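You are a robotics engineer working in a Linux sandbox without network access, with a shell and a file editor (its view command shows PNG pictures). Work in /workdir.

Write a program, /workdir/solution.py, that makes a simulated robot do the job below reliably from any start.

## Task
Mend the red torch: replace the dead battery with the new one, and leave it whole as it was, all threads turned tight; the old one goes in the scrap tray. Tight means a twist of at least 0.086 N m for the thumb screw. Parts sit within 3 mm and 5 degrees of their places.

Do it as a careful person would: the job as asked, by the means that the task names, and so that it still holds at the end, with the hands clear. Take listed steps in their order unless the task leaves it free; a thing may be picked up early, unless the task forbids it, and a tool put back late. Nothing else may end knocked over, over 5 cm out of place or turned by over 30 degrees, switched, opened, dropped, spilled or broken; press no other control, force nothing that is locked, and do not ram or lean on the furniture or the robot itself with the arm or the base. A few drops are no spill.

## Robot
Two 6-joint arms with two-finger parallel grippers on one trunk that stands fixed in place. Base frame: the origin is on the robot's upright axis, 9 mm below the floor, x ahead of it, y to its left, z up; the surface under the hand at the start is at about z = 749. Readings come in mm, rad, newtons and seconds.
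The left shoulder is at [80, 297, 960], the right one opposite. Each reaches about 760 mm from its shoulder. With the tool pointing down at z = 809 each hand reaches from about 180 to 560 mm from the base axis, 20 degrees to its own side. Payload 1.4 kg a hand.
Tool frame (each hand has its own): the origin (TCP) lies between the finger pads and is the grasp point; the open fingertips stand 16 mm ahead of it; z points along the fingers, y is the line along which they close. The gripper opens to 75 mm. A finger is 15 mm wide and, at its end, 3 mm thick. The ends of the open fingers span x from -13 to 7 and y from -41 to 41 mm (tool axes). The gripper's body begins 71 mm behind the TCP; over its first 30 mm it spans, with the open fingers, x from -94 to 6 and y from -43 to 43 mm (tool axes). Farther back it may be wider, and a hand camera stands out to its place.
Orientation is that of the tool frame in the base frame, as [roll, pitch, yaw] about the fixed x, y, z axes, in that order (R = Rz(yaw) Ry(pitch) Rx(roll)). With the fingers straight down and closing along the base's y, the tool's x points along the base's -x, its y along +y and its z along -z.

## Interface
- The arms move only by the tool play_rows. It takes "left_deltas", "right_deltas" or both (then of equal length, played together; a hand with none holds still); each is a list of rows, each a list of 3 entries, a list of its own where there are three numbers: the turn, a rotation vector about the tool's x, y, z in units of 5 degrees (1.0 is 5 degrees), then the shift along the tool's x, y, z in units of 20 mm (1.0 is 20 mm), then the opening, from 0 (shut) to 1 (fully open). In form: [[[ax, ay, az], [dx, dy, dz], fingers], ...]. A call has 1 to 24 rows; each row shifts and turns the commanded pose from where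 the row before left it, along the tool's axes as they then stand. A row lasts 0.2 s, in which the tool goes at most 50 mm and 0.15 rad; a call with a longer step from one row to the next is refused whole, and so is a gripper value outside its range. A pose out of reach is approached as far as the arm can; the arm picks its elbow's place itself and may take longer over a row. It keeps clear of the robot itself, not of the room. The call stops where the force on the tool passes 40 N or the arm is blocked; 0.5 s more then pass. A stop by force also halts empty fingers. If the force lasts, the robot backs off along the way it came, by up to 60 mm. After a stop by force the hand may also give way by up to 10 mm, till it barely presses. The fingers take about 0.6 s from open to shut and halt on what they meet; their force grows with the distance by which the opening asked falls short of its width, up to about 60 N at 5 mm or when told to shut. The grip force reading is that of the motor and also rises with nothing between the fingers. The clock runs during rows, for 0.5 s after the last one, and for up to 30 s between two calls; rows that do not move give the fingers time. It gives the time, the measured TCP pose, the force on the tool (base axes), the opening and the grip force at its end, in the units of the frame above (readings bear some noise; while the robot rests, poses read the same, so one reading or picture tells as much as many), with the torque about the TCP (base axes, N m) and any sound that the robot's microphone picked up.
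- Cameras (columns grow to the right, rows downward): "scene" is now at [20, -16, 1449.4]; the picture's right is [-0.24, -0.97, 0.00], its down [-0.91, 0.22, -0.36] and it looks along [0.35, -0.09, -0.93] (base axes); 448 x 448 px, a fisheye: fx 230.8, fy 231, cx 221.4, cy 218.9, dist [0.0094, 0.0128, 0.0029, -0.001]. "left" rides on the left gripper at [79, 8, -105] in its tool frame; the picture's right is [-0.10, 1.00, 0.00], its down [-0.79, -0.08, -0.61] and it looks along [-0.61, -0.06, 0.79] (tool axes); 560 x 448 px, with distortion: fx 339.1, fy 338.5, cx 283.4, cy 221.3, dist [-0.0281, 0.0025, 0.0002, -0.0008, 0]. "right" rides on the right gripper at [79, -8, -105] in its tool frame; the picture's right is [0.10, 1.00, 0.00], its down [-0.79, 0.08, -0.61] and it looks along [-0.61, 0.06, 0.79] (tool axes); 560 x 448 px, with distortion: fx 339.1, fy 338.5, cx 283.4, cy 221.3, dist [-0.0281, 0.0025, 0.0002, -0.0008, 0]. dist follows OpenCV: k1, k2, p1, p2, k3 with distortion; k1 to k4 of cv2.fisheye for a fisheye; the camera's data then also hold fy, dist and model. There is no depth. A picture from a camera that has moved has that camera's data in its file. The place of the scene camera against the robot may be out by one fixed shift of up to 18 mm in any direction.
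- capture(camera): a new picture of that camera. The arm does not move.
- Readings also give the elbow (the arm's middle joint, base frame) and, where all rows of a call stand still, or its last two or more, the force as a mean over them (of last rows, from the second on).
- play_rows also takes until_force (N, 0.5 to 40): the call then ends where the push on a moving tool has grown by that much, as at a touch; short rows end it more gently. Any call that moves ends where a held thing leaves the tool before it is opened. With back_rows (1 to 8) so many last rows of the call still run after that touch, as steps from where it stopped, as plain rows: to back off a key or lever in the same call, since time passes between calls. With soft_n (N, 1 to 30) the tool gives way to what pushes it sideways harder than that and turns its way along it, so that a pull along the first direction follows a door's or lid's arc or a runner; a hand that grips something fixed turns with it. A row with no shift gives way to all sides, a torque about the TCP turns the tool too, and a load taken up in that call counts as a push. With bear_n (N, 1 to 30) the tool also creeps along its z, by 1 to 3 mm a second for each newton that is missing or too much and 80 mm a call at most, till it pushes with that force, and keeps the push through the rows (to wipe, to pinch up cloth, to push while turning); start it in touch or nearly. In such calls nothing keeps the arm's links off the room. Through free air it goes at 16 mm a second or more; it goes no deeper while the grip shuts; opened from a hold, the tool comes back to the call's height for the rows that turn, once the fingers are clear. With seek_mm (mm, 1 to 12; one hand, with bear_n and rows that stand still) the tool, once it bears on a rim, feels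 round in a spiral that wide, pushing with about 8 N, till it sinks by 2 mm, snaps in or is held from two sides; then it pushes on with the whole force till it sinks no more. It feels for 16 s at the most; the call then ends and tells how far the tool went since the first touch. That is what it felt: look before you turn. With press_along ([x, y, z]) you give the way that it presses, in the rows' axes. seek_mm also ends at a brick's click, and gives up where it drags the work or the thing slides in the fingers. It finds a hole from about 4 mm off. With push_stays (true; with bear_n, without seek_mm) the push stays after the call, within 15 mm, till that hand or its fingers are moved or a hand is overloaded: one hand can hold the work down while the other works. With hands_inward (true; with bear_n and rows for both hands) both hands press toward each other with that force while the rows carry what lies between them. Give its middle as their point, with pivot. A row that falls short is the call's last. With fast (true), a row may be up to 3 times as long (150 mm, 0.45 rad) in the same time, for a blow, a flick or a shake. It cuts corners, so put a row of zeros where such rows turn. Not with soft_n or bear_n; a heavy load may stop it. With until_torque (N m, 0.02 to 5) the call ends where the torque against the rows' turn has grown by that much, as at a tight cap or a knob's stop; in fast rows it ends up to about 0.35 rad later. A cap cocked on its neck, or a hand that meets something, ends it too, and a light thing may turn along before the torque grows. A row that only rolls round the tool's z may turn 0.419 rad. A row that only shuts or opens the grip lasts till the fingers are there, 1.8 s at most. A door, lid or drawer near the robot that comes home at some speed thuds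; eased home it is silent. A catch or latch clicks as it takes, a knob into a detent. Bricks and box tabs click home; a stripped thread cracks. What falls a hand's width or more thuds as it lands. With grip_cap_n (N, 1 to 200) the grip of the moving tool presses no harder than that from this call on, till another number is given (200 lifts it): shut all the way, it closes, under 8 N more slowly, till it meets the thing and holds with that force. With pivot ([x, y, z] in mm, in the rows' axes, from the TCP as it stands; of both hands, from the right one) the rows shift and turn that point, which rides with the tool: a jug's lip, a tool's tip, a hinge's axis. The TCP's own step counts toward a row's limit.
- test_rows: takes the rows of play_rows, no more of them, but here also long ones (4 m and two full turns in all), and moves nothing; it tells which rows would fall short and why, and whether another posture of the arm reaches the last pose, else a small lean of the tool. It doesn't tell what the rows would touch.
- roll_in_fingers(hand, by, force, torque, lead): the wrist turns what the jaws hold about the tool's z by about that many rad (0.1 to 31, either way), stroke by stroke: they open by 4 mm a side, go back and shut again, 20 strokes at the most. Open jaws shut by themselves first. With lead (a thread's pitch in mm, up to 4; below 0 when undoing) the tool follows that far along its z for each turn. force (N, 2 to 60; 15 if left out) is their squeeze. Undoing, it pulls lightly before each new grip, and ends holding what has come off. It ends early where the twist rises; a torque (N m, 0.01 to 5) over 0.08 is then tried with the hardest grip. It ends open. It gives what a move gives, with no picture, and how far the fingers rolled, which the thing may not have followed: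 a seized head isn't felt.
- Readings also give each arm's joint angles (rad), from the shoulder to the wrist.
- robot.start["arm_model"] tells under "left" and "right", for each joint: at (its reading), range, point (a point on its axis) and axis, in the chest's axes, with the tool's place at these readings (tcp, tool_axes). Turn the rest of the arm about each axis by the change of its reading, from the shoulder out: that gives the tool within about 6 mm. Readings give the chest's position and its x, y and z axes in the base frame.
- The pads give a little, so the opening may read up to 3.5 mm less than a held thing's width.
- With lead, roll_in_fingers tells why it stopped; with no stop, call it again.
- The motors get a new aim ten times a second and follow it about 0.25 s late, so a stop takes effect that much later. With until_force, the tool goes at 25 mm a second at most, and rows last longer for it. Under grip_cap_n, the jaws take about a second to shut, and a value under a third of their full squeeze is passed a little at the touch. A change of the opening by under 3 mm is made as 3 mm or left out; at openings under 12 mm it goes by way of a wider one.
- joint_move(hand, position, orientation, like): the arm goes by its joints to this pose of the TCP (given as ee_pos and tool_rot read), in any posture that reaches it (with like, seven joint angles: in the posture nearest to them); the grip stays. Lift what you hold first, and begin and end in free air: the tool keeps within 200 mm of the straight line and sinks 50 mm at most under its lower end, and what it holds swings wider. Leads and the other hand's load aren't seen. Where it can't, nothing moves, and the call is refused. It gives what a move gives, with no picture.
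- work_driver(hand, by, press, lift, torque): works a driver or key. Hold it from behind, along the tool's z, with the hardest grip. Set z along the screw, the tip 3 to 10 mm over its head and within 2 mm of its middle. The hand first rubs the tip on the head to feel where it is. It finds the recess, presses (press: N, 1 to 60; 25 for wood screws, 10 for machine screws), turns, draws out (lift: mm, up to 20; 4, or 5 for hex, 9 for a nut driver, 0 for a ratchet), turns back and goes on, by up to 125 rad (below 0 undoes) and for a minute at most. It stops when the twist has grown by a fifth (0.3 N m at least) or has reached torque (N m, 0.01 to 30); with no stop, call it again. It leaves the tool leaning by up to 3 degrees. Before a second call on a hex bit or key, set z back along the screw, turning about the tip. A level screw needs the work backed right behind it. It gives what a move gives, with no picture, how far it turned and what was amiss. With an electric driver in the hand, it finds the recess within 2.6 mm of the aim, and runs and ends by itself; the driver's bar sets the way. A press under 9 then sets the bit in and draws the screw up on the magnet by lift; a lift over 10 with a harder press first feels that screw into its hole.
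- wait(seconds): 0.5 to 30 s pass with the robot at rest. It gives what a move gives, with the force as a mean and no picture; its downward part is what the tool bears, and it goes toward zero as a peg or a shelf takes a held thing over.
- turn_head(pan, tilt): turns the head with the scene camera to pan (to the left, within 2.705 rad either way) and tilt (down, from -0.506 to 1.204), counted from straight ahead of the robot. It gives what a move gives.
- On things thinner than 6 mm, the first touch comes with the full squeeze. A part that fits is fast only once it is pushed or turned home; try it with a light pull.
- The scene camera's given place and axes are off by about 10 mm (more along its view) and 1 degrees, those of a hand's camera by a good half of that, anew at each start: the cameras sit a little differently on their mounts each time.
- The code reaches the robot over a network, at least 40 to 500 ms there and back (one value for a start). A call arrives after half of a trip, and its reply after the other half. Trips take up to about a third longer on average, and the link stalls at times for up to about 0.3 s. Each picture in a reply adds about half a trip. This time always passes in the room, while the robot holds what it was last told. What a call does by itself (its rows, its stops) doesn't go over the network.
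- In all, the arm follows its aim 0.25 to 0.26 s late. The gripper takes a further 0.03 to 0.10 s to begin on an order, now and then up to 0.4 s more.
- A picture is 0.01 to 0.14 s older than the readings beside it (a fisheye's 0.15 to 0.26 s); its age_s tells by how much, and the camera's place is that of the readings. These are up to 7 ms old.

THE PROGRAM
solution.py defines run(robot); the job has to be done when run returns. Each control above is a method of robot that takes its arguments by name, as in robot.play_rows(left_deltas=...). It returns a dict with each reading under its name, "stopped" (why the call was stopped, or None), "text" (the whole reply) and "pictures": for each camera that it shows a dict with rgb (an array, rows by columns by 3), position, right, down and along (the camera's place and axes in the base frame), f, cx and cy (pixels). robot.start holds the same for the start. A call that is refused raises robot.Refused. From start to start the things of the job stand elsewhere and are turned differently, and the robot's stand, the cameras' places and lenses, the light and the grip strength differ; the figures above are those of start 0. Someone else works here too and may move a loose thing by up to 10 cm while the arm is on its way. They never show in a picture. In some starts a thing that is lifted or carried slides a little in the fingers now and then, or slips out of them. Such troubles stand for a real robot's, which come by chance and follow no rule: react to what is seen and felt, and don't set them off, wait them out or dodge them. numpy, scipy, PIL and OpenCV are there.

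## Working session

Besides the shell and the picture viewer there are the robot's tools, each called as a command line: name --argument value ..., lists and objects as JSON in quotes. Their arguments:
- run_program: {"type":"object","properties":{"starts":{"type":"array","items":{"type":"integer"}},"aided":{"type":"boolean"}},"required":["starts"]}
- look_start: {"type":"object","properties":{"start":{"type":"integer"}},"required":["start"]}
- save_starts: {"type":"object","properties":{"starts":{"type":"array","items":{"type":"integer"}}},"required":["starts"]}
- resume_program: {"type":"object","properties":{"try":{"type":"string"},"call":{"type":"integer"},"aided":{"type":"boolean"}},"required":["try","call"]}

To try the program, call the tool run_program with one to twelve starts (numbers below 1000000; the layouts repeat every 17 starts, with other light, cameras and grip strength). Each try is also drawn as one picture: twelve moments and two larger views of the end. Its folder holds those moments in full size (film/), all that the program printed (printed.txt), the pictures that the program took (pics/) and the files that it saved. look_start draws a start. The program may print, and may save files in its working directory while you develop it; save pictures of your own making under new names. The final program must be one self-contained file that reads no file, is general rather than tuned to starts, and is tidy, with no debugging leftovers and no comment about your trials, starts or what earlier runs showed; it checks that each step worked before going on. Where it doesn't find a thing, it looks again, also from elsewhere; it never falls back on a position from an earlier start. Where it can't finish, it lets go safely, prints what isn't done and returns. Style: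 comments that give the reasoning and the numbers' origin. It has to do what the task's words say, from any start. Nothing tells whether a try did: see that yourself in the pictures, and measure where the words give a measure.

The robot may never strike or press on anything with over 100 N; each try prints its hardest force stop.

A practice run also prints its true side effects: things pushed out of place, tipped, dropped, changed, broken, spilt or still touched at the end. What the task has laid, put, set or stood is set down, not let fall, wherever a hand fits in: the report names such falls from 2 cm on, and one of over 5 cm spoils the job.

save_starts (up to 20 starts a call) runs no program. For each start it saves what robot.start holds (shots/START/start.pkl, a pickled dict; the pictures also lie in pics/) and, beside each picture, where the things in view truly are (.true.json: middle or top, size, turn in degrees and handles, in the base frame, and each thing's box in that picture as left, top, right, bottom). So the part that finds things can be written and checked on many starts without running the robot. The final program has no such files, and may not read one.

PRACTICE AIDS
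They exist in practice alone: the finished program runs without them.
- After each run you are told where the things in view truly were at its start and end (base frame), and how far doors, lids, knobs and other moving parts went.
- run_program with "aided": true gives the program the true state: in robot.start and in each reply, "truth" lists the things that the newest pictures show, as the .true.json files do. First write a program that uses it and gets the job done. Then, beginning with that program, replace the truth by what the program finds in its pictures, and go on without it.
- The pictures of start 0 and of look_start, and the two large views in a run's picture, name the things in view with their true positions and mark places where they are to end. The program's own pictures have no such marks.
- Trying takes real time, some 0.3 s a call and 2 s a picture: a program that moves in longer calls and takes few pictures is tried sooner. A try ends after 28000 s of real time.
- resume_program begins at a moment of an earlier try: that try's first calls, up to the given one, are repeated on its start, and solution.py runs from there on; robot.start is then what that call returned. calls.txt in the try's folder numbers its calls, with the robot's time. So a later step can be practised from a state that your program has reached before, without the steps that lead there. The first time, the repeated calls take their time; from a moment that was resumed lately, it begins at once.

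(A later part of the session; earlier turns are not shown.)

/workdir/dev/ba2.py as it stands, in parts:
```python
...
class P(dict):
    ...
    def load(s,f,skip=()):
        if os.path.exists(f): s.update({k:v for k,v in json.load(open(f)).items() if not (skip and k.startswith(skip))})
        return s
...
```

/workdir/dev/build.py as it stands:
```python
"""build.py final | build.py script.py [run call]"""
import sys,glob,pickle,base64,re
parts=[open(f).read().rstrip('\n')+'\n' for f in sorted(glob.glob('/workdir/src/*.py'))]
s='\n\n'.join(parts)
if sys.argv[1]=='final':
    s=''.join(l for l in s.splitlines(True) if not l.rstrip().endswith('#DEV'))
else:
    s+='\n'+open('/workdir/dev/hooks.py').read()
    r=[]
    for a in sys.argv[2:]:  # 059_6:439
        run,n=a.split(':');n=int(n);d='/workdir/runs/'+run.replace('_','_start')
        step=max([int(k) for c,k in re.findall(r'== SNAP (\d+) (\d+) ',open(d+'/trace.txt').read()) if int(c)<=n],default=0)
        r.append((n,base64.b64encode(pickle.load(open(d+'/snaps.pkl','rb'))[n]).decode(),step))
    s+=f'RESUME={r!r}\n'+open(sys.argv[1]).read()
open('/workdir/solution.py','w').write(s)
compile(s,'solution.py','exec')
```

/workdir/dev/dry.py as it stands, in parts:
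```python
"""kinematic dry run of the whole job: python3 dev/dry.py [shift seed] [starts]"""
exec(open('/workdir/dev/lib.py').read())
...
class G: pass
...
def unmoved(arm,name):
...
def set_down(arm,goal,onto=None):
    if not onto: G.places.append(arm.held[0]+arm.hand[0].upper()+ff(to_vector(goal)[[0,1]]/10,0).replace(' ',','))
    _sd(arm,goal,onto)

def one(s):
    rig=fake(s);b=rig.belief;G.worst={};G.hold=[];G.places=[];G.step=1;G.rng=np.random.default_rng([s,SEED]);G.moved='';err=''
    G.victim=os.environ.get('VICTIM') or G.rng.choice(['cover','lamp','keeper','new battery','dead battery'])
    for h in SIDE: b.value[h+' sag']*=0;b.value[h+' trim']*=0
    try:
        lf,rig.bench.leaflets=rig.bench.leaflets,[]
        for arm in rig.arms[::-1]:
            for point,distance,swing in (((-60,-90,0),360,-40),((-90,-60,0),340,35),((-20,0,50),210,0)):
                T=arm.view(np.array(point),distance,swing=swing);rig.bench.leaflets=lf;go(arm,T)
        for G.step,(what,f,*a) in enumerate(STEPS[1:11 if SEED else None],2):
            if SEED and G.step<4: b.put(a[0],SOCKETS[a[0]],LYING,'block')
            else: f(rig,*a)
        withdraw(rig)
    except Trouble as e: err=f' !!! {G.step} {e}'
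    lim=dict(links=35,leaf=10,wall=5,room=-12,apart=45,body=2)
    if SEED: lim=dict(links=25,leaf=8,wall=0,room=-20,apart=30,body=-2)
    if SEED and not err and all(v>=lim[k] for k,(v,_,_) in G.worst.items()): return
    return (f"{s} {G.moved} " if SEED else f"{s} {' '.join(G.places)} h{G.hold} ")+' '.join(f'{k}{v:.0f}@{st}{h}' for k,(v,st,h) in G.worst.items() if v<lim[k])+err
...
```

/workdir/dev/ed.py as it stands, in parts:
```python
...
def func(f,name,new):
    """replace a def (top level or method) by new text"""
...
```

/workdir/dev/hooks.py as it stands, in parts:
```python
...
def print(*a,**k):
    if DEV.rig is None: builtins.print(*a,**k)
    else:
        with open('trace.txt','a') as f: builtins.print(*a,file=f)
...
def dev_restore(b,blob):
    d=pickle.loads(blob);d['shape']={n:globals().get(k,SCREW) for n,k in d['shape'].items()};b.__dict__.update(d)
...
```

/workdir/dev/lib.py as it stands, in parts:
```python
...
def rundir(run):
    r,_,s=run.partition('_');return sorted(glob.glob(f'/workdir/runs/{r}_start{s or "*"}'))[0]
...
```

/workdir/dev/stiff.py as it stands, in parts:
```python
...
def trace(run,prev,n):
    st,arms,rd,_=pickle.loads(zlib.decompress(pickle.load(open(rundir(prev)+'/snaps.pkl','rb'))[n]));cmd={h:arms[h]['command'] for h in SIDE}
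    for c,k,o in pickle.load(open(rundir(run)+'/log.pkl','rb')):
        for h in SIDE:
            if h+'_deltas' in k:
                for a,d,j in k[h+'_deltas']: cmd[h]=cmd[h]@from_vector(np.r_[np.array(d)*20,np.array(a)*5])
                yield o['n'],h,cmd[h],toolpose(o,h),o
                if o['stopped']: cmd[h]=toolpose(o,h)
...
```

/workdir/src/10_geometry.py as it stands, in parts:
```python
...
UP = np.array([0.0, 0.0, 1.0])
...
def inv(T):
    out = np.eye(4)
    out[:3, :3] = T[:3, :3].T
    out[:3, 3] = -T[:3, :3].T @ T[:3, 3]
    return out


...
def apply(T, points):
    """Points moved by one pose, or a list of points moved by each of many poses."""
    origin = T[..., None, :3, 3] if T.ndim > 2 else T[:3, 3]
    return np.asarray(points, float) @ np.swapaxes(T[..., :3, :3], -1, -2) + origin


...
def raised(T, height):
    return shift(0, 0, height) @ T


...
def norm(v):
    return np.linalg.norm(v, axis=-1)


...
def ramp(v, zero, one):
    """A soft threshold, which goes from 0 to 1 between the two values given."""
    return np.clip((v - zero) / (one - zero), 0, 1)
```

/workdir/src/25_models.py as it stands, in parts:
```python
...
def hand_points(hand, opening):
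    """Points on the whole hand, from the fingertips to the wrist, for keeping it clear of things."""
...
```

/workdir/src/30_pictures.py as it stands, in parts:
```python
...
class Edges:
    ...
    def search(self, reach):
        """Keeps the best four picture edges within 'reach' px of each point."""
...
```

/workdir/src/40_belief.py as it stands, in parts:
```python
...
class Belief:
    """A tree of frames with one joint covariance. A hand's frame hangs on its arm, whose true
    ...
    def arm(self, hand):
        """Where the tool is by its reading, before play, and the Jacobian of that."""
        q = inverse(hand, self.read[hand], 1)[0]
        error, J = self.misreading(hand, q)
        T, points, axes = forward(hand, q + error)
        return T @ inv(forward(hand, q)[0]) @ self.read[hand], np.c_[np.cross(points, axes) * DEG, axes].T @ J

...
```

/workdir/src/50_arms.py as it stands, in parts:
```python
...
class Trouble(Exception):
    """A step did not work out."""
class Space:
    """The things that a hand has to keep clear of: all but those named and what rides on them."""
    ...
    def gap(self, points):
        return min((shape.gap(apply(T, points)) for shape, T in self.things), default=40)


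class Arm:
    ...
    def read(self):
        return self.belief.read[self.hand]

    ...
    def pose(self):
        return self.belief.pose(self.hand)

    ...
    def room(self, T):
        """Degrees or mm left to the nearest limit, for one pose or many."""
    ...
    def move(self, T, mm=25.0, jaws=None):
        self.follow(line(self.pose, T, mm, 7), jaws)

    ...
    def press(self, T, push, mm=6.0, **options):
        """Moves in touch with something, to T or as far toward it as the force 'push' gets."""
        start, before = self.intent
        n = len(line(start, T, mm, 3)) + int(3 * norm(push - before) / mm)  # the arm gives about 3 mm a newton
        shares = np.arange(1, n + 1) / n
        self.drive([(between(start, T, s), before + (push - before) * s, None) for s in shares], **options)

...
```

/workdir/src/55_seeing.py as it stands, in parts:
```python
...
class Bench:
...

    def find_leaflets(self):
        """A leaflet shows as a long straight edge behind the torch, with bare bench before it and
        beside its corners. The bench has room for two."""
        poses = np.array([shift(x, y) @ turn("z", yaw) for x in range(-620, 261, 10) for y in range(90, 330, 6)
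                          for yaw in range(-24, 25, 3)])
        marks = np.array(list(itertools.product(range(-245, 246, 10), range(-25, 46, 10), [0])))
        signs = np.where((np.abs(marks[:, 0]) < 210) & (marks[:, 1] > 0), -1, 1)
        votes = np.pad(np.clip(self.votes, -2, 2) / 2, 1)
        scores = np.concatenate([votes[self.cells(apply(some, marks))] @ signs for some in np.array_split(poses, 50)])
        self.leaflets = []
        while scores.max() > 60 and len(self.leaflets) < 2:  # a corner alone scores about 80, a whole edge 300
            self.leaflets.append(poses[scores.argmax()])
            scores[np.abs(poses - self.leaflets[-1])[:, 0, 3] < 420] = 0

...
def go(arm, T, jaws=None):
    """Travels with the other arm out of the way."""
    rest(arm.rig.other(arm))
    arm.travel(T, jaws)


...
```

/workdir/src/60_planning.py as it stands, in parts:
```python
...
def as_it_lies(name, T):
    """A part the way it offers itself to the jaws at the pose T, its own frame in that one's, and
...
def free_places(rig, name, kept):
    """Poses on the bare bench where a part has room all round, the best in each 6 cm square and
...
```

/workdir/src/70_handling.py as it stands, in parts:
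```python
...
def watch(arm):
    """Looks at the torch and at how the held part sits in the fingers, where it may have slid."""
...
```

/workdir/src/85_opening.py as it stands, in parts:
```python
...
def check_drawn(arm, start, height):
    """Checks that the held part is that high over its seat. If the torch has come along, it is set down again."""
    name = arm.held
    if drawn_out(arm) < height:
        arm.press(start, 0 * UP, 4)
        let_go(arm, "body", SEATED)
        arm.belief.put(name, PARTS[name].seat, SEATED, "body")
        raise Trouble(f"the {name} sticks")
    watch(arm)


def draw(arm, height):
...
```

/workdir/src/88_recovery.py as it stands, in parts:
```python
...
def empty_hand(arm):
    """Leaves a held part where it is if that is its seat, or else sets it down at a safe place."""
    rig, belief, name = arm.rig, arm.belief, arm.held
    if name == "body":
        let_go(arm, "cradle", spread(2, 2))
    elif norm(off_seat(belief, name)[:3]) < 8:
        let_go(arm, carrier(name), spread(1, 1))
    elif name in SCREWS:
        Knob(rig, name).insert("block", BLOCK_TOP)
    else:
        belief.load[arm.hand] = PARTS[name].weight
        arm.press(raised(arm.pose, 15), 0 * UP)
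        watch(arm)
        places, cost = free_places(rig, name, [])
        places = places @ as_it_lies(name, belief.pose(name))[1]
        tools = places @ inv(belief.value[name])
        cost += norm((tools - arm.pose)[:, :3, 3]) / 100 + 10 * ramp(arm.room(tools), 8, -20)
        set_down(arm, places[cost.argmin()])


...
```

```bash
cd /workdir && grep -a "fit 219l\|^217" runs/079_start415/trace.txt; python3 - <<'E'
import re,glob,collections,numpy as np
S=collections.defaultdict(list)
for f in sorted(glob.glob('runs/0[5-7]*/trace.txt')):
    L=open(f,errors='ignore').read().split('\n');o=''
    for i,l in enumerate(L):
        m=re.search(r' o([\d.]+) g(\d+)',l)
        if m: o=m[2]
        m=re.search(r'fit (\d+)\w ([\d.]+) (NO )?.*?(NO )?(keeper|lamp|cover) ',l)
        if m and o not in('0','') and 'cradle' not in l and 'body' not in l:
            S[m[5]].append(float(m[2]))
            if 'NO' in l: print(f[5:18],m[1],m[5],m[2],'->',L[i+1].strip()[:90])
for k,v in S.items(): print(k,len(v),np.percentile(v,[0,1,3,10,50]))
E
```

```text
217 t326 L7  tip[-72.8 0.7 77.3] r[0.2 -0.2 -0.1] push[0.1 -0.1 0.5] Mz0.02 o21.0 g57 
   fit 219l 0.85 z1.1 cradle 0.77/221 [0.0 -0.0 0.2 -0.1 -0.1 -0.0]; block 0.00/0; body 0.94/197
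   fit 219l 0.35 NO z0.6 keeper 0.35/83 [-0.6 -0.0 -0.1 0.0 -0.1 0.0]
   fit 219l 0.80 z0.9 keeper 0.80/82 [-0.2 -0.0 -1.4 0.1 2.9 -0.1]
054_start1/tr 358 lamp 0.67 -> fit 358l 0.74 NO z1.4 lamp 0.74/107 [-2.9 0.0 1.5 0.0 5.1 0.0]
054_start1/tr 358 lamp 0.74 -> fit 358l 0.67 z2.9 lamp 0.67/138 [-2.2 -0.1 0.7 -0.0 -1.1 0.3]
063_start0/tr 234 keeper 0.55 -> fit 234l 0.81 z1.3 keeper 0.81/66 [0.1 0.1 -1.1 -0.1 -5.5 -0.4]
063_start0/tr 399 cover 0.35 -> fit 399l 0.85 z2.6 cover 0.85/301 [0.2 -0.0 0.8 -0.3 -11.5 -0.2]
063_start0/tr 411 cover 0.15 -> fit 411l 0.79 z2.7 cover 0.79/325 [0.0 0.1 -0.2 0.0 -11.8 0.0]
063_start10/t 216 cover 0.70 -> fit 216l 0.70 NO z2.4 cover 0.70/347 [-0.7 0.0 -0.1 -1.1 -9.7 -0.1]
063_start10/t 216 cover 0.70 -> fit 216l 0.70 z2.1 cover 0.70/341 [-1.6 -0.1 0.6 -0.3 0.4 -0.1]
063_start10/t 218 cover 0.69 -> fit 218l 0.74 NO z2.4 cover 0.74/349 [0.5 0.1 -0.6 -0.8 -10.2 0.0]
063_start10/t 218 cover 0.74 -> fit 218l 0.69 z1.1 cover 0.69/354 [-0.4 0.0 0.1 -0.1 -0.0 0.0]
063_start10/t 469 cover 0.70 -> fit 469l 0.70 NO z0.4 cover 0.70/329 [0.3 0.2 0.2 -0.2 0.1 -0.2]
063_start10/t 469 cover 0.70 -> fit 469l 0.70 z0.8 cover 0.70/330 [0.4 0.1 0.1 -0.0 0.0 -0.2]
063_start10/t 474 cover 0.69 -> fit 474l 0.69 NO z1.9 cover 0.69/328 [0.8 0.1 -0.1 -0.3 -8.5 -0.1]
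063_start10/t 474 cover 0.69 -> fit 474l 0.69 z2.3 cover 0.69/336 [-0.4 0.0 0.0 -0.1 1.4 -0.0]
063_start10/t 486 cover 0.06 -> fit 486l 0.60 z2.6 cover 0.60/532 [1.2 -0.3 -0.9 0.1 -11.2 -0.3]
063_start10/t 498 cover 0.22 -> fit 498l 0.46 NO z0.9 cover 0.46/327 [-1.0 -0.3 -0.1 -0.3 3.3 0.0]
063_start10/t 498 cover 0.46 -> fit 498l 0.22 NO z4.6 cover 0.22/330 [-0.5 -0.0 -0.1 -0.0 2.8 0.1]
063_start10/t 498 cover 0.22 -> 499 t855 L1  tip[-1.6 0.8 59.1] r[0.5 29.9 0.2] push[0.1 -0.1 0.1] Mz-0.02 o55.8 g30
063_start10/t 510 cover 0.44 -> fit 510l 0.51 NO z1.6 cover 0.51/324 [0.5 -0.2 -0.4 -0.3 -6.7 0.0]
063_start10/t 510 cover 0.51 -> fit 510l 0.44 NO z3.6 cover 0.44/334 [-0.9 -0.0 0.1 -0.1 3.0 0.0]
063_start10/t 510 cover 0.44 -> 511 t877 L1  tip[0.3 1.4 61.6] r[-0.5 30.2 0.7] push[0.0 -0.2 -0.4] Mz0.0 o55.8 g30
063_start13/t 241 keeper 0.60 -> fit 241l 0.87 z0.7 keeper 0.87/84 [0.7 -0.0 -1.3 0.1 1.6 -0.2]
063_start13/t 244 keeper 0.70 -> fit 244l 0.98 z0.6 keeper 0.98/90 [-0.6 0.0 1.3 -0.0 -1.0 0.4]
063_start3/tr 218 keeper 0.36 -> fit 218l 0.85 z1.1 keeper 0.85/65 [0.3 0.1 -0.3 -0.3 -4.9 -0.2]
064_start104/ 275 keeper 0.36 -> fit 275l 0.93 z1.8 keeper 0.93/64 [0.4 0.0 -1.7 0.4 -7.7 -0.0]
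064_start117/ 269 keeper 0.49 -> fit 269l 0.85 z1.9 keeper 0.85/87 [1.1 0.2 -5.0 -0.3 1.7 -0.3]
064_start117/ 390 keeper 0.64 -> fit 390l 0.79 z2.0 keeper 0.79/99 [-0.3 0.0 1.3 0.2 8.7 -0.1]
068_start104/ 265 keeper 0.37 -> fit 265l 0.96 z0.9 keeper 0.96/64 [1.0 -0.0 -1.8 0.4 1.8 0.0]
068_start104/ 445 cover 0.68 -> fit 445l 0.72 NO z1.6 cover 0.72/321 [0.6 -0.0 0.2 -0.2 -7.1 -0.3]
068_start104/ 445 cover 0.72 -> fit 445l 0.68 z3.1 cover 0.68/352 [-0.9 -0.1 0.6 -0.1 1.7 0.0]
068_start170/ 347 keeper 0.54 -> fit 347l 0.80 z1.4 keeper 0.80/90 [1.2 0.2 -2.8 1.2 -4.4 -0.1]
068_start170/ 413 cover 0.69 -> fit 413l 0.82 z4.4 cover 0.82/318 [2.6 -0.0 0.2 -0.0 -19.7 -0.2]
068_start180/ 208 keeper 0.70 -> fit 208l 0.84 z0.8 keeper 0.84/78 [0.8 0.1 0.9 -0.2 -2.9 -0.3]
068_start180/ 210 keeper 0.54 -> fit 210l 1.00 z3.3 keeper 1.00/84 [-0.3 0.0 -2.3 0.3 -14.8 0.5]
070_start0/tr 223 keeper 0.26 -> fit 223l 0.85 z2.8 keeper 0.85/64 [-2.4 0.0 0.5 -0.0 -11.7 -0.1]
070_start5/tr 404 cover 0.35 -> fit 404l 0.74 z0.9 cover 0.74/324 [-0.8 -0.1 0.7 -0.4 -3.2 -0.2]
070_start5/tr 416 cover 0.16 -> fit 416l 0.72 z2.6 cover 0.72/255 [-0.2 0.0 -0.6 -0.2 -11.4 -0.3]
070_start9/tr 350 keeper 0.53 -> fit 350l 0.93 z1.9 keeper 0.93/84 [2.3 0.2 -4.7 0.5 2.4 -0.5]
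072_start220/ 292 keeper 0.36 -> fit 292l 0.84 z1.2 keeper 0.84/63 [0.4 -0.0 -0.1 0.5 -5.2 0.0]
073_start303/ 231 keeper 0.35 -> fit 231l 0.83 z1.9 keeper 0.83/67 [0.5 0.0 -1.1 -0.2 -8.7 0.1]
073_start310/ 394 cover 0.27 -> fit 394l 0.83 z2.7 cover 0.83/232 [1.1 -0.1 0.1 -0.1 -12.1 -0.2]
073_start311/ 235 keeper 0.36 -> fit 235l 0.93 z1.5 keeper 0.93/66 [0.5 0.0 -1.1 0.6 -6.8 -0.2]
073_start316/ 207 cover 0.65 -> fit 207l 0.64 NO z2.3 cover 0.64/336 [1.2 0.1 -0.5 -0.7 -10.1 0.1]
073_start316/ 207 cover 0.64 -> fit 207l 0.65 z1.2 cover 0.65/341 [-0.2 0.0 0.0 -0.1 -0.1 0.1]
079_start408/ 404 cover 0.69 -> fit 404l 0.77 NO z4.2 cover 0.77/287 [1.5 -0.0 -0.2 -0.0 -19.1 -0.2]
079_start408/ 404 cover 0.77 -> fit 404l 0.69 z0.9 cover 0.69/324 [-0.2 -0.0 0.1 -0.0 0.5 -0.0]
079_start409/ 223 keeper 0.35 -> fit 223l 0.93 z1.3 keeper 0.93/66 [0.8 0.1 -0.7 0.1 -5.6 -0.1]
079_start413/ 209 keeper 0.36 -> fit 209l 0.98 z1.3 keeper 0.98/65 [0.6 0.1 -0.9 -0.2 -5.5 -0.1]
079_start415/ 219 keeper 0.35 -> fit 219l 0.80 z0.9 keeper 0.80/82 [-0.2 -0.0 -1.4 0.1 2.9 -0.1]
keeper 303 [0.26   0.3502 0.373  0.65   0.93  ]
lamp 281 [0.67  0.712 0.818 0.87  0.98 ]
cover 326 [0.06  0.22  0.455 0.71  0.84 ]
```

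```bash
cd /workdir && cp -r src /tmp/src_079 && PYTHONPATH=. python3 - <<'E'
from dev.ed import *
sub('85','''        raise Trouble(f"the {name} sticks")
    watch(arm)
''','''        raise Trouble(f"the {name} sticks")
    if name != "keeper":  # it is black, and so is the battery under it
        watch(arm)
''')
func('70','lower','''def hand_gap(arm, place):
    """The room that the hand has with the held part at a place, the way the part now sits in the fingers."""
    T = place @ inv(arm.belief.value[arm.held])
    return Space(arm.rig, [arm.hand]).gap(apply(T, hand_points(arm.hand, round(arm.opening))))


def place_nearby(arm):
    """A free place on the bench where the hand can leave what it holds."""
    belief, name = arm.belief, arm.held
    places, cost = free_places(arm.rig, name, [])
    places = places @ as_it_lies(name, belief.pose(name))[1]
    tools = places @ inv(belief.value[name])
    cost += norm((tools - arm.pose)[:, :3, 3]) / 100 + 10 * ramp(arm.room(tools), 8, -20)
    cost += [10 * ramp(hand_gap(arm, place), 12, -4) for place in places]
    return places[cost.argmin()]


def lower(arm, goal, onto=None):
    """Carries the held part to a place on the bench, or in a thing, which may get moved meanwhile."""
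    belief, name = arm.belief, arm.held
    place = inv(belief.pose(onto or "cradle")) @ goal
    for _ in range(4):
        if not onto and hand_gap(arm, place) < 0:  # the part has slid since the place was chosen
            place = place_nearby(arm)
        go(arm, raised(belief.pose(onto or "cradle") @ place, 36 if onto else 20) @ inv(belief.value[name]))
        watch(arm)
        if unmoved(arm, onto) if onto else hand_gap(arm, place) >= 0:
            break
    T = belief.pose(onto or "cradle") @ place @ inv(belief.value[name])
    if arm.room(T) < -25:
        raise Trouble(f"the place for the {name} is out of reach")
    arm.move(raised(T, 8), 15)
    belief.load[arm.hand] = 0.0
    arm.press(raised(T, -2), -1.0 * UP)
    if apply(arm.pose - T, arm.point)[2] > 7:
        arm.rig.bench.rule_out(belief.pose(name))
        raise Trouble(f"something is in the way under the {name}")
''')
sub('55','''    def find_leaflets(self):''','''    def rule_out(self, T):
        """Keeps a place from being chosen again till two more pictures have shown it bare."""
        self.votes[norm((self.grid - T[:3, 3])[..., :2]) < 25] = -1

    def find_leaflets(self):''')
sub('88','''        places, cost = free_places(rig, name, [])
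        places = places @ as_it_lies(name, belief.pose(name))[1]
        tools = places @ inv(belief.value[name])
        cost += norm((tools - arm.pose)[:, :3, 3]) / 100 + 10 * ramp(arm.room(tools), 8, -20)
        set_down(arm, places[cost.argmin()])
''','''        set_down(arm, place_nearby(arm))
''')
E
grep -n "bench.note\|\.note(" src/*.py; python3 dev/build.py dev/x_one.py 079_415:203 079_415:224; cat dev/x_one.py; grep -a "SNAP\|Trying" runs/079_start401/trace.txt runs/079_start404/trace.txt | cut -d: -f2 | cut -c1-70 | paste - - | column -t -s$'\t'
```

```text
src/50_arms.py:282:        self.note(robot.start)
src/50_arms.py:301:        self.note(reply)
src/55_seeing.py:165:        rig.bench.note(belief, see(arm))
src/55_seeing.py:169:            rig.bench.note(belief, see(arm))
def main(rig,b,L,R):
    if DEV.n: attempt(rig,'recover',recover,remedy=free_hands)
    work(rig,STEPS[DEV.step:DEV.step+1]);L.look();dev_true('battery','keeper','lamp','cover','body')bash: column: command not found
```

```bash
cd /workdir && PYTHONPATH=. python3 - <<'E'
from dev.ed import *
sub('55','''"""Keeps a place from being chosen again till two more pictures have shown it bare."""
        self.votes[norm((self.grid - T[:3, 3])[..., :2]) < 25] = -1''','''"""Keeps a place from being chosen again."""
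        self.votes[norm((self.grid - T[:3, 3])[..., :2]) < 25] = 0''')
E
python3 dev/build.py dev/x_one.py 079_415:203 079_415:224; for s in 400 401 402 404 405 407 408 409 411 413 416; do echo $s $(grep -a "SNAP" runs/079_start$s/trace.txt | awk '{printf "%s:%d ", $4, $3-p; p=$3}'); done
```

```text
400 1:23 2:84 3:60 4:17 5:20 6:22 7:49 8:54 9:41 10:27 11:27 12:38 13:20 14:25 15:80 16:60 17:14 end:6
401 1:23 2:93 3:86 4:21 5:21 6:23 7:53 8:70 9:37 10:29 11:28 12:47 13:27 14:37 15:178 16:87 17:0 end:6
402 1:24 2:77 3:60 4:18 5:20 6:23 7:30 trouble:14 8:63 9:33 10:26 11:27 12:37 13:22 14:21 15:79 16:60 17:14 end:6
404 1:23 2:111 3:68 4:20 5:21 6:26 7:50 8:63 9:71 10:26 11:28 12:39 13:29 14:23 15:110 16:66 17:14 end:6
405 1:24 2:89 3:59 4:19 5:18 6:22 7:31 8:58 9:35 10:28 11:26 12:43 13:23 14:25 15:87 16:62 17:14 end:6
407 1:24 2:73 3:70 4:18 5:17 6:22 7:33 8:46 9:35 10:25 11:24 12:38 13:24 14:22 15:71 16:80 17:14 end:6
408 1:23 2:76 3:69 4:17 5:18 6:24 7:48 8:56 9:36 10:26 11:23 12:38 13:27 14:19 15:70 16:64 17:14 end:6
409 1:24 2:73 3:72 4:20 5:19 6:23 7:31 8:59 9:37 10:24 trouble:23 trouble:34 trouble:36 11:33 12:37 13:23 14:25 15:74 16:70 17:14 end:6
411 1:24 2:71 3:61 4:18 5:17 6:22 7:30 8:46 9:33 10:23 11:27 12:43 13:27 14:25 15:76 16:65 17:14 end:6
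413 1:22 2:65 3:67 4:20 5:17 6:26 7:31 8:57 9:31 10:23 11:24 12:41 13:22 14:26 15:67 16:61 17:14 end:6
416 1:27 2:72 3:72 4:19 5:17 6:22 7:31 8:36 9:50 10:25 11:28 12:38 13:27 14:24 15:65 16:63 17:29 end:6
```

resume_program --try "runs/079_start415" --call 224 --aided true

```text
start 415: the program ran to its end; ended at 349 s after 15 calls; force stops 0; side effects: none; picture: runs/080_start415/film.png
truly, at the start (base frame, mm): new battery middle [569.0, -100.0, 750.0], turned -81.0 degrees; case cover middle [427.0, 72.0, 794.0], turned -45.0 degrees; grip clip middle [436.0, 131.0, 778.0], turned -45.0 degrees; thumb screw middle [345.0, 134.0, 793.0], turned -45.0 degrees; thumb screw middle [445.0, 33.0, 793.0], turned -45.0 degrees; scrap tray top [465.0, -166.0, 739.0], turned -45.0 degrees; scrap tray middle [465.0, -166.0, 747.0], turned -45.0 degrees; torch body middle [427.0, 72.0, 771.0], turned -45.0 degrees; brown mailer right lid wing middle [145.0, 459.0, 736.0], turned to 0.0 degrees (shut 90.0, open 0.0); leaflet middle [260.0, 726.0, 867.0], turned -45.0 degrees; brown mailer tuck flap middle [134.0, 582.0, 736.0], turned to -0.0 degrees (shut 90.0, open 0.0); brown mailer lid middle [79.0, 527.0, 736.0], turned to -0.0 degrees (shut 90.0, open 0.0); brown mailer back wall middle [21.0, 470.0, 736.0], turned to -0.0 degrees (shut 90.0, open 0.0); brown mailer left lid wing middle [12.0, 595.0, 736.0], turned to 0.0 degrees (shut 90.0, open 0.0); brown mailer middle [-38.0, 412.0, 736.0], turned -45.0 degrees; brown mailer left back ear middle [-52.0, 542.0, 736.0], turned to 0.0 degrees (shut 90.0, open 0.0)
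truly, at the end (base frame, mm): new battery middle [569.0, -100.0, 750.0], turned -81.0 degrees; side lamp middle [438.0, 225.0, 739.0], turned -60.0 degrees; case cover middle [335.0, -19.0, 754.0], turned -45.0 degrees; battery keeper middle [282.0, 182.0, 740.0], turned -120.0 degrees; grip clip middle [345.0, 39.0, 746.0], turned -45.0 degrees; thumb screw middle [319.0, 295.0, 761.0], turned -108.0 degrees; dead battery middle [395.0, 85.0, 773.0], turned -45.0 degrees; scrap tray top [465.0, -166.0, 739.0], turned -45.0 degrees; torch body middle [428.0, 72.0, 771.0], turned -45.0 degrees; brown mailer right inner wall middle [90.0, 281.0, 736.0], turned to -0.0 degrees (shut 90.0, open 0.0); leaflet middle [616.0, 268.0, 867.0], turned -57.0 degrees; scrap tray middle [465.0, -166.0, 747.0], turned -45.0 degrees; brown mailer back wall middle [21.0, 470.0, 736.0], turned to -0.0 degrees (shut 90.0, open 0.0); brown mailer middle [-38.0, 412.0, 736.0], turned -45.0 degrees; brown mailer lid middle [79.0, 527.0, 736.0], turned to -0.0 degrees (shut 90.0, open 0.0); brown mailer front wall middle [-97.0, 354.0, 736.0], turned to 0.0 degrees (shut 90.0, open 0.0)
truly, parts that move: brown mailer right lid wing turns from 90 (shut) to 0 (open) degrees: 0 at the start, 0 to 0 on the way, 0 at the end; brown mailer tuck flap turns from 90 (shut) to 0 (open) degrees: -0 at the start, -0 to -0 on the way, -0 at the end; brown mailer lid turns from 90 (shut) to 0 (open) degrees: -0 at the start, -0 to -0 on the way, -0 at the end; brown mailer back wall turns from 90 (shut) to 0 (open) degrees: -0 at the start, -0 to -0 on the way, -0 at the end; brown mailer left lid wing turns from 90 (shut) to 0 (open) degrees: 0 at the start, 0 to 0 on the way, 0 at the end; brown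 mailer left back ear turns from 90 (shut) to 0 (open) degrees: 0 at the start, 0 to 0 on the way, 0 at the end; brown mailer front wall turns from 90 (shut) to 0 (open) degrees: 0 at the start, 0 to 0 on the way, 0 at the end; brown mailer right inner wall turns from 90 (shut) to 0 (open) degrees: -0 at the start, -0 to -0 on the way, -0 at the end
```

```bash
cd /workdir && cat src/80_screws.py; for s in 401 404; do echo $s; awk '/SNAP [0-9]+ 14 /,/SNAP [0-9]+ 16 /' runs/079_start$s/trace.txt | grep -a " > " | sed 's/^ *> //' | tr '\n' ';' | cut -c1-1500; echo; done
```

```text
# ---------------------------------------------------------------------------------------------
# The thumb screws
# ---------------------------------------------------------------------------------------------

class Knob:
    """Turns a thumb screw with the fingertips, in strokes as long as the wrist allows, and carries
    it between the torch and the block."""

    PITCH = 0.7  # M4
    HEAD = 41  # the middle of the head over the screw's tip

    def __init__(self, rig, name):
        self.belief, self.name = rig.belief, name
        # The hand and the lean are chosen for long strokes at the torch and some room at the block.
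        arms, choices = [arm for arm in rig.arms if arm.held] or rig.arms, []
        for self.arm, self.lean in itertools.product(arms, (0, 15, 24, 32, 40)):
            sweep, at_block = (np.ptp(self.span(frame)) for frame in ("body", "block"))
            choices.append((min(sweep, 2 * at_block) - self.lean, self.arm, self.lean))
        merit, self.arm, self.lean = max(choices, key=lambda choice: choice[0])
        if merit < 20:
            raise Trouble(f"no hand can work the {name}")
        self.low, self.high = self.span("body")
        self.screw, self.yaw = rig.belief.pose(name), None
        dev_say(name, self.arm.hand, self.lean, self.low, self.high)  #DEV

    def seat(self, frame):
        return (SOCKETS if frame == "block" else SCREWS)[self.name]

    @property
    def height(self):
        return (self.screw - self.belief.pose("body") @ SCREWS[self.name])[2, 3]

    def tool(self, screw, yaw, height=0.0):
        """The pads on the head of a screw at that pose. A lean brings the wrist, which stands
        beside the fingers' line, over the screw and so saves reach."""
        return shift(*apply(screw, (self.HEAD + height) * UP)) @ pointing(yaw, self.lean) @ inv(PADS)

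    def span(self, frame):
        """The least and the greatest yaw of the hand at the screw's place in the torch or the block."""
        screw = self.belief.pose(frame) @ self.seat(frame)
        yaws = bearing(screw[:3, 3] - self.arm.shoulder) + np.arange(-116, 117, 4.0)
        room = self.arm.room(np.array([[self.tool(screw, yaw, height) for yaw in yaws] for height in (0, 50)])).min(0)
        barred = np.flatnonzero(np.r_[True, room < 7, True])
        k = np.diff(barred).argmax()
        return yaws[[barred[k], max(barred[k], barred[k + 1] - 2)]]

    def look(self):
        belief, name = self.belief, self.name
        jolted(belief)
        picture = see(self.arm)
        belief.loosen(name, spread([0.1, 0.1, 1], 0.3))
        if belief.fit(picture, [name], 0.3) < 0.3:
            raise Trouble(f"the {name} isn't where it was")
        self.screw = belief.pose(name)

    def grip(self, yaw, squeeze):
        """Takes the head with the hand at that yaw, coming from afar or from the last stroke's end."""
        arm = self.arm
        if self.yaw is None:
            go(arm, self.tool(self.screw, yaw, 25), 40)
            self.look()
            arm.move(self.tool(self.screw, yaw, 2), 15)
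        else:
            self.release()
            arm.drive([(self.tool(self.screw, a), 0 * UP, 34) for a in self.yaws(yaw)], fast=True)
        self.look()
        self.yaw = yaw
        arm.settle(self.tool(self.screw, yaw), 1, 3)
        grasp = self.tool(np.eye(4), yaw - yaw_of(self.screw))
        take_hold(Move(arm, grasp, grasp, None, PARTS[self.name], 34), self.name, squeeze)

    def yaws(self, end):
        """The way to a yaw in steps just under a row's limit."""
        return np.linspace(self.yaw, end, int(abs(end - self.yaw) / 23.5) + 2)[1:]

    def release(self):
        """Leaves the screw standing in the cover."""
        self.arm.held, self.belief.load[self.arm.hand] = None, 0.0
        self.belief.put(self.name, raised(self.seat("body"), self.height), spread([0.3, 0.3, 1], 0.3), "cover")
        self.arm.drive([(self.tool(self.screw, self.yaw), 0 * UP, jaws) for jaws in (None, 34, 34)])

    def turn(self, end, push, **options):
        """One stroke, which follows the thread. A light push keeps the torch from walking."""
        start, yaws = self.yaw, self.yaws(end)
        try:
            self.arm.drive([(self.tool(self.screw, a, (a - start) / 360 * self.PITCH), -push * UP, None) for a in yaws],
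                           fast=True, **options)
        finally:
            middle = (start + end) / 2
            self.yaw = middle + wrap(yaw_of(self.arm.pose) + 180 - middle)

    def insert(self, frame, rim):
        """Feeds the held screw into its hole in the cover or the block, and leaves it there."""
        spin = turn("z", self.span(frame).mean() + 180 - yaw_of(inv(self.belief.value[self.name])))
        fitting = Fitting(self.arm, frame, self.seat(frame) @ spin)
        fitting.enter(rim - fitting.seat[2, 3])
        self.arm.press(fitting.tool(-2), 0 * UP)
        dev_say("depth", fitting.height)  #DEV
        if fitting.height > 12:
            raise Trouble(f"the {self.name} sticks in its hole")
        let_go(self.arm, frame, SEATED)
        self.belief.put(self.name, raised(self.seat(frame), 4 * (frame == "cover")), spread([0.5, 0.5, 1], 1.2), frame)
        self.yaw = None
        self.look()


def remove_screw(rig, name):
    """Undoes a screw and stands it in the block. Only the first stroke, which breaks it loose, needs a hard grip."""
    if rig.belief.parent[name] == "block":
        return
    knob = Knob(rig, name)
    arm, sweep = knob.arm, (knob.high - knob.low) / 360
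    for turns in np.arange(sweep, 14, sweep):
        knob.grip(knob.low, 50 if turns == sweep else 25)
        if turns < 4.8:  # five turns of the thread are in the body
            knob.turn(knob.high, 2)
            continue
        # A screw that is let go at the thread's end catches again, so it is drawn up while turning.
        knob.turn(knob.high - 30, -0.5)
        knob.yaw = knob.high
        arm.press(knob.tool(knob.screw, knob.high, 15), 0 * UP)
        if drawn_out(arm) > 11:
            arm.press(raised(arm.pose, 28), 0 * UP, grip_cap_n=50)
            knob.insert("block", BLOCK_TOP)
            return
        arm.press(knob.tool(knob.screw, knob.high), 0 * UP)
    raise Trouble(f"the {name} doesn't come free")


def fit_screw(rig, name):
    """Takes a screw from the block, lifting it by more than its 36 mm shank, and stands it in the cover."""
    if rig.belief.parent[name] == "cover":
        return
    knob = Knob(rig, name)
    knob.grip(knob.span("block").mean(), 50)
    knob.arm.press(raised(knob.arm.pose, 42), 0 * UP)
    knob.insert("cover", COVER_TOP)


def tighten_screw(rig, name):
    """Turns a screw in till the twist rises, then tries it with a hard grip in short turns, each of
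    which winds the wrist up to where the pads slip. The 0.14 N m that it has to withstand are the
    0.086 asked for, plus what friction in the wrist may add to the reading."""
    knob = Knob(rig, name)
    arm = knob.arm
    for _ in np.arange(0, 14, (knob.high - knob.low) / 360):
        knob.grip(knob.high, 30)
        try:
            knob.turn(knob.low, 2.5, until_torque=0.1)
            stopped = False
        except Trouble as trouble:
            if "torque" not in str(trouble):
                raise
            stopped = True
        dev_say("twist", arm.twist, knob.height)  #DEV
        if stopped or arm.twist > 0.08:
            knob.grip(knob.high, 54)
            twists = []
            for _ in range(6):
                knob.turn(knob.yaw - 7, 2.5)
                twists.append(arm.twist)
            dev_say("proof", 100 * np.array(twists).round(2), knob.height)  #DEV
            if np.median(twists[1:]) > 0.14:
                break
    else:
        raise Trouble(f"the {name} doesn't get tight")
    knob.release()
    arm.move(raised(arm.pose, 30))
    knob.look()
    if knob.height > 1.5:
        raise Trouble(f"the {name} binds before it is down")
401
front screw right 40 16.8 200.8;twist 0.07 3.33;twist 0.08 3.04;twist 0.13 2.8;proof -1.0 2.0 6.0 3.0 8.0 9.0 2.55;twist 0.11 2.47;proof 4.0 1.0 3.0 6.0 3.0 4.0 2.18;twist 0.09 2.0;proof -0.0 2.0 -3.0 2.0 -0.0 4.0 1.76;twist 0.06 1.6;twist 0.01 1.46;twist 0.11 1.04;proof 4.0 0.0 8.0 0.0 5.0 9.0 0.73;twist -0.0 0.6;proof 6.0 11.0 13.0 14.0 15.0 19.0 0.3;twist -0.02 0.3;proof 10.0 11.0 15.0 15.0 14.0 12.0 0.28;twist -0.04 0.24;proof 9.0 11.0 10.0 17.0 12.0 14.0 0.3;twist -0.02 0.35;proof 17.0 10.0 13.0 22.0 16.0 16.0 0.32;rear screw left 15 -53.49 146.51;twist -0.03 3.54;twist 0.01 3.24;twist -0.0 2.81;twist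 0.01 2.2;twist 0.03 1.92;twist 0.02 1.49;twist -0.0 0.95;twist 0.0 0.74;twist 0.01 0.52;twist -0.06 -0.03;proof 20.0 18.0 24.0 25.0 23.0 31.0 0.04;

404
front screw left 32 -61.55 82.45;twist 0.04 3.43;twist 0.03 3.03;twist 0.02 2.94;twist -0.01 2.68;twist 0.02 2.51;twist 0.01 2.06;twist -0.02 1.8;twist 0.05 1.69;twist -0.01 1.04;twist 0.0 1.07;twist 0.0 0.83;twist -0.01 0.34;twist -0.05 0.22;proof 7.0 8.0 20.0 19.0 23.0 26.0 0.04;rear screw left 0 -97.49 130.51;twist 0.01 3.28;twist 0.02 2.46;twist 0.0 2.37;twist 0.04 1.92;twist 0.05 1.74;twist 0.0 1.37;twist 0.03 0.75;twist -0.02 0.58;proof 15.0 13.0 22.0 23.0 26.0 26.0 0.03;
```

```bash
cd /workdir && for r in runs/0[67]*/; do l=$(awk '/SNAP [0-9]+ 14 /,/SNAP [0-9]+ 15 /' $r/trace.txt 2>/dev/null| grep -a " > " | sed 's/^ *> //' ); h=$(echo "$l" | head -1 | awk '{print $3,$4}'); case "$h" in right*|"left 40") echo $r $h $(echo "$l" | grep proof | tail -3| sed 's/\.0 / /g');; esac; done; cat > /tmp/q.py <<'E'
exec(open('/workdir/dev/lib.py').read())
import re
for run,st in (('079_401',14),('079_401',15),('079_404',14),('079_400',14)):
    tr=open(rundir(run)+'/trace.txt',errors='ignore').read()
    a,b=[int(re.search(r'SNAP (\d+) %d '%k,tr)[1]) for k in (st,st+1)]
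    out=[];last=None
    for n,k,o in pickle.load(open(rundir(run)+'/log.pkl','rb')):
        if a<o['n']<=b:
            if k.get('grip_cap_n')==54: out.append('P')
            if o.get('stopped'): out.append('S')
            if n=='capture':
                bb=Belief();dev_restore(bb,zlib.decompress(o['belief']));name='front screw' if st==14 else 'rear screw'
                p=(bb.value['cradle']@bb.pose(name))[:2,3]
                for t in o['truth']:
                    if t['name'].startswith('thumb') and norm(np.array(t['centre'][:2])-p)<20:
                        if last is not None and abs(t['yaw']-last)>0.01: out.append('%.1f'%((last-t['yaw']+20)%360-20))
                        last=t['yaw']
    builtins.print(run,st,' '.join(out))
builtins.print(t)
E
python3 /tmp/q.py
```

```text
runs/063_start10/ right 40 proof 1 0 0 4 6 3 0.71 proof 5 14 10 13 19 20 0.24 proof 5 11 16 17 17 21 0.29
runs/072_start172/ left 40 proof 13 18 19 17 21 26 -0.06
runs/072_start220/ left 40 proof 18 21 26 29 31 31 0.15
runs/079_start401/ right 40 proof 10 11 15 15 14 12 0.28 proof 9 11 10 17 12 14 0.3 proof 17 10 13 22 16 16 0.32Traceback (most recent call last):
  File "/tmp/q.py", line 8, in <module>
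    if a<o['n']<=b:
         ~^^^^^
KeyError: 'n'
```

```bash
cd /workdir && sed -i "s/for n,k,o in pickle.load(open(rundir(run)+'\/log.pkl','rb')):/for i,(n,k,o) in enumerate(pickle.load(open(rundir(run)+'\/log.pkl','rb')),1):/; s/a<o\['n'\]<=b/a<i<=b/" /tmp/q.py && python3 /tmp/q.py
```

```text
079_401 14 184.0 183.0 182.0 P 41.0 182.0 P 42.0 182.0 P 42.0 182.0 184.0 182.0 P 41.0 S 175.0 P 30.0 S -1.0 P 6.0 S -1.0 P 5.0 S -1.0 P
079_401 15 201.0 199.0 199.0 199.0 199.0 200.0 201.0 200.0 201.0 S 11.0 P
079_404 14 142.0 144.0 144.0 142.0 144.0 144.0 143.0 144.0 143.0 143.0 144.0 142.0 S 82.0 P
079_400 14 173.0 172.0 171.0 172.0 172.0 171.0 173.0 171.0 172.0 173.0 S 79.0 P
{'name': 'brown mailer right inner wall', 'centre': [153.0, 335.0, 741.0], 'handles': [[168.0, 316.0, 741.0]], 'moves': 'turns', 'axis': [-0.78, -0.63, 0.0], 'pivot': [133.0, 358.0, 741.0], 'now': -0.0, 'shut_open': [90.0, 0.0]}
```

```bash
cd /workdir && cat > /tmp/q.py <<'E'
exec(open('/workdir/dev/lib.py').read())
import re
for run,st in (('079_401',14),('063_10',14),('079_401',15),('079_404',14),('079_400',14),('079_402',14),('079_405',14),('079_407',15),('072_172',14)):
    tr=open(rundir(run)+'/trace.txt',errors='ignore').read()
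    a,b=[int(re.search(r'SNAP (\d+) %d '%k,tr)[1]) for k in (st,st+1)]
    out=[];last=None
    for i,(n,k,o) in enumerate(pickle.load(open(rundir(run)+'/log.pkl','rb')),1):
        if a<i<=b+8:
            if k.get('grip_cap_n')==54: out.append('P')
            if o.get('stopped'): out.append('S')
            if n=='capture':
                bb=Belief();dev_restore(bb,zlib.decompress(o['belief']));name='front screw' if st==14 else 'rear screw'
                p=(bb.value['cradle']@bb.pose(name))[:2,3]
                for t in o['truth']:
                    if t['name'].startswith('thumb') and norm(np.array(t['centre'][:2])-p)<20:
                        out.append('%.0f'%t['yaw']);tt=t
    builtins.print(run,st,' '.join(out[-24 if run[-2:] in('01','10') and st==14 else -8:]))
builtins.print(tt)
E
python3 /tmp/q.py; awk '/SNAP [0-9]+ 14 /,/SNAP [0-9]+ 15 /' runs/079_start401/trace.txt | grep -av "fit " | tail -36 | cut -c1-150
```

```text
079_401 14 -100 78 -106 72 P 31 S -144 P -174 S -173 P -179 S -178 P 177 S 178 P 173 173 173
063_10 14 -149 28 -155 P 163 -19 156 -28 P -70 106 P 66 -119 S -156 P -174 S -174 P 166 166 166
079_401 15 58 -142 17 S 6 P -22 -22
079_404 14 131 -12 -156 62 S -20 P -49
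079_400 14 128 -43 145 -28 S -107 P -138
079_402 14 -17 151 -41 127 S 53 P 29
079_405 14 -31 151 -25 161 S 117 P 91
079_407 15 129 -98 36 S -149 P -168 -168
072_172 14 169 28 -111 111 S -17 P -44
{'name': 'thumb screw', 'centre': [529.0, 29.0, 799.0], 'size': [18.0, 18.0, 45.0], 'yaw': -44.0, 'tilt': 0, 'foot_top_z': [776.0, 821.0]}
   > twist -0.04 0.24
739 t987 R3  tip[39.8 1.1 73.0] r[-178.0 39.7 -0.7] push[-0.1 -0.6 0.3] Mz-0.01 o33.6 g0 
740 t988 R1 fast=True tip[39.8 -2.9 72.5] r[-159.6 39.9 0.5] push[-0.1 0.1 0.2] Mz-0.06 o33.6 g0 
742 t989 R1  tip[40.0 -1.4 73.3] r[-159.3 40.3 -0.1] push[0.2 -0.2 -0.1] Mz0.0 o33.6 g0 
743 t990 R1  tip[39.4 -1.3 72.6] r[-159.5 39.9 0.2] push[0.1 -0.2 0.4] Mz0.05 o33.6 g0 
744 t991 R1  tip[40.7 0.3 72.8] r[-159.2 40.0 -0.0] push[-0.1 -0.0 -0.2] Mz0.03 o33.6 g0 
745 t992 R2 grip_cap_n=54 tip[39.7 1.0 73.3] r[-159.0 39.9 -0.3] push[-0.0 -0.2 -0.0] Mz0.03 o16.3 g51 
746 t993 R1 fast=True tip[40.6 1.3 73.2] r[-164.9 39.4 -0.7] push[-0.6 -0.1 -2.7] Mz0.16 o16.3 g50 
747 t994 R1 fast=True tip[40.2 1.2 73.2] r[-171.0 39.4 -0.3] push[-0.7 0.2 -2.8] Mz0.09 o16.3 g51 
748 t994 R1 fast=True tip[39.4 0.9 73.3] r[-176.9 39.6 -0.7] push[-0.3 -0.1 -2.5] Mz0.22 o16.3 g51 
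749 t995 R1 fast=True tip[38.1 0.4 72.7] r[177.5 39.7 -0.6] push[-0.1 0.1 -2.2] Mz0.29 o16.3 g51 
750 t996 R1 fast=True tip[38.4 0.5 72.9] r[171.2 39.9 -0.2] push[-0.0 0.1 -2.4] Mz0.29 o16.3 g50 
751 t997 R1 fast=True tip[37.8 0.4 72.8] r[164.8 40.2 0.1] push[0.3 0.1 -2.4] Mz0.15 o16.3 g50 
   > proof 9.0 11.0 10.0 17.0 12.0 14.0 0.3
752 t999 R3  tip[38.3 0.0 73.0] r[164.8 40.2 0.2] push[0.2 0.1 -0.1] Mz0.02 o34.4 g0 
753 t1000 R2 fast=True tip[38.5 -2.2 74.0] r[-159.0 40.1 0.3] push[-0.1 0.3 -0.3] Mz-0.09 o34.4 g0 
755 t1001 R1  tip[38.7 -0.2 73.6] r[-158.9 39.9 -0.1] push[-0.1 -0.0 -0.2] Mz-0.02 o34.4 g0 
756 t1002 R2 grip_cap_n=30 tip[38.7 -0.0 73.0] r[-159.3 39.9 0.2] push[-0.0 0.1 0.0] Mz0.03 o16.7 g27 
757 t1003 R8 fast=True until_torque=0.1 tip[40.5 0.8 73.6] r[-161.7 39.6 0.0] push[58.5 -24.3 -43.5] Mz-0.12 o16.5 g27 {'stopped': 'stopped in row 2 (
   > twist -0.02 0.35
758 t1005 R3  tip[37.8 0.2 72.6] r[-161.8 40.1 0.2] push[0.1 0.3 0.0] Mz-0.02 o33.6 g0 
759 t1006 R1 fast=True tip[38.4 -0.2 72.2] r[-159.1 40.0 0.1] push[0.1 0.1 0.2] Mz-0.01 o33.6 g0 
761 t1007 R1  tip[38.1 1.3 73.0] r[-159.4 40.0 0.2] push[-0.1 0.2 -0.1] Mz0.05 o33.6 g0 
762 t1008 R1  tip[39.1 1.6 72.0] r[-159.5 40.0 0.1] push[0.0 0.0 0.2] Mz0.0 o33.6 g0 
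763 t1009 R1  tip[38.5 0.1 72.5] r[-159.0 39.8 -0.0] push[0.0 -0.0 0.3] Mz0.0 o33.6 g0 
764 t1010 R2 grip_cap_n=54 tip[38.4 -0.3 72.5] r[-159.3 40.0 0.2] push[0.0 0.1 0.1] Mz0.04 o16.3 g51 
765 t1011 R1 fast=True tip[40.9 0.9 72.1] r[-164.7 39.1 -0.4] push[-0.8 0.2 -2.5] Mz0.16 o16.3 g51 
766 t1012 R1 fast=True tip[40.3 1.0 72.4] r[-170.5 39.4 -0.6] push[-0.4 -0.1 -2.3] Mz0.27 o16.3 g50 
767 t1013 R1 fast=True tip[40.4 1.0 72.0] r[-176.4 39.5 -0.4] push[-0.4 0.1 -2.4] Mz0.06 o16.3 g51 
768 t1014 R1 fast=True tip[37.8 0.3 72.0] r[178.2 39.7 -0.4] push[-0.0 0.3 -2.1] Mz0.28 o16.3 g51 
769 t1014 R1 fast=True tip[39.0 0.6 72.2] r[172.1 39.9 -0.1] push[-0.1 0.3 -2.5] Mz0.23 o16.3 g51 
770 t1015 R1 fast=True tip[38.5 0.5 71.9] r[165.9 40.1 -0.0] push[0.3 0.1 -2.2] Mz0.25 o16.3 g50 
   > proof 17.0 10.0 13.0 22.0 16.0 16.0 0.32
771 t1017 R3  tip[39.1 1.2 72.2] r[165.9 40.3 0.0] push[0.4 -0.1 0.2] Mz0.01 o34.4 g0 
772 t1018 R2  tip[39.3 1.7 100.6] r[165.8 40.4 0.3] push[0.5 -0.1 0.6] Mz0.04 o34.4 g0 
== SNAP 773 15 front screw (1353 s)
```

```bash
cd /workdir && python3 - <<'E'
s=open('dev/dry.py').read()
if '_pn=' not in s:
    s=s.replace("\ndef one(s):","_pn=place_nearby\ndef place_nearby(arm): G.places.append('NEARBY');return _pn(arm)\n\ndef one(s):")
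    open('dev/dry.py','w').write(s)
E
OMP_NUM_THREADS=1 python3 dev/dry.py 0 > /tmp/dry_out2.txt 2>&1; diff /tmp/dry_out.txt /tmp/dry_out2.txt && echo same; python3 dev/build.py final; python3 dev/lint.py; wc -l solution.py; grep -n -i "dev\b\|dev_\|truth\|open(\|pickle\|trial\|start [0-9]" solution.py; sed -n 1,45p solution.py
```

```text
same
unused top {'run'}
undefined set()
unused attr set()
2532 lines
2532 solution.py
1608:    here, jaws = here @ inv(posture), round(part.width + 10) if snug or seated else wide_open(part)
1679:def wide_open(part):
"""Mends the red torch: takes it apart, swaps its battery and puts it together again.

The torch lies loose in a cradle. From the top down it consists of two thumb screws, the cover
(clipped to the body at the handle), the side lamp on two pegs, a keeper snapped onto a third peg,
and the battery. The parts come off in that order and go back in the opposite one.

The parts fit with about a millimetre of play, while the arms' readings are off by several
millimetres and degrees. So models of the things are fitted to the hand cameras' pictures, and one
filter keeps both the things' poses and the arms' errors. The arms' joints are soft and there is no
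force sensor, so forces are set and measured by how far those springs are wound up.

Each step checks its result by sight, sound or the jaws' opening. If it has failed, the hands are
emptied, what has fallen or been moved is searched for, and the step is begun again.
"""

import contextlib
import functools
import itertools
import re
from typing import NamedTuple

import cv2
import numpy as np
from scipy.optimize import lsq_linear
from scipy.spatial import ConvexHull, KDTree
from scipy.spatial.transform import Rotation

# ---------------------------------------------------------------------------------------------
# Poses are 4 x 4 matrices, lengths are mm, angles are degrees unless a name says otherwise.
# ---------------------------------------------------------------------------------------------

DEG = np.pi / 180
UP = np.array([0.0, 0.0, 1.0])


def shift(x=0.0, y=0.0, z=0.0):
    T = np.eye(4)
    T[:3, 3] = x, y, z
    return T


def turn(axis, degrees):
    i, j = {"x": (1, 2), "y": (2, 0), "z": (0, 1)}[axis]
    T = np.eye(4)
    T[i, i] = T[j, j] = np.cos(degrees * DEG)
```

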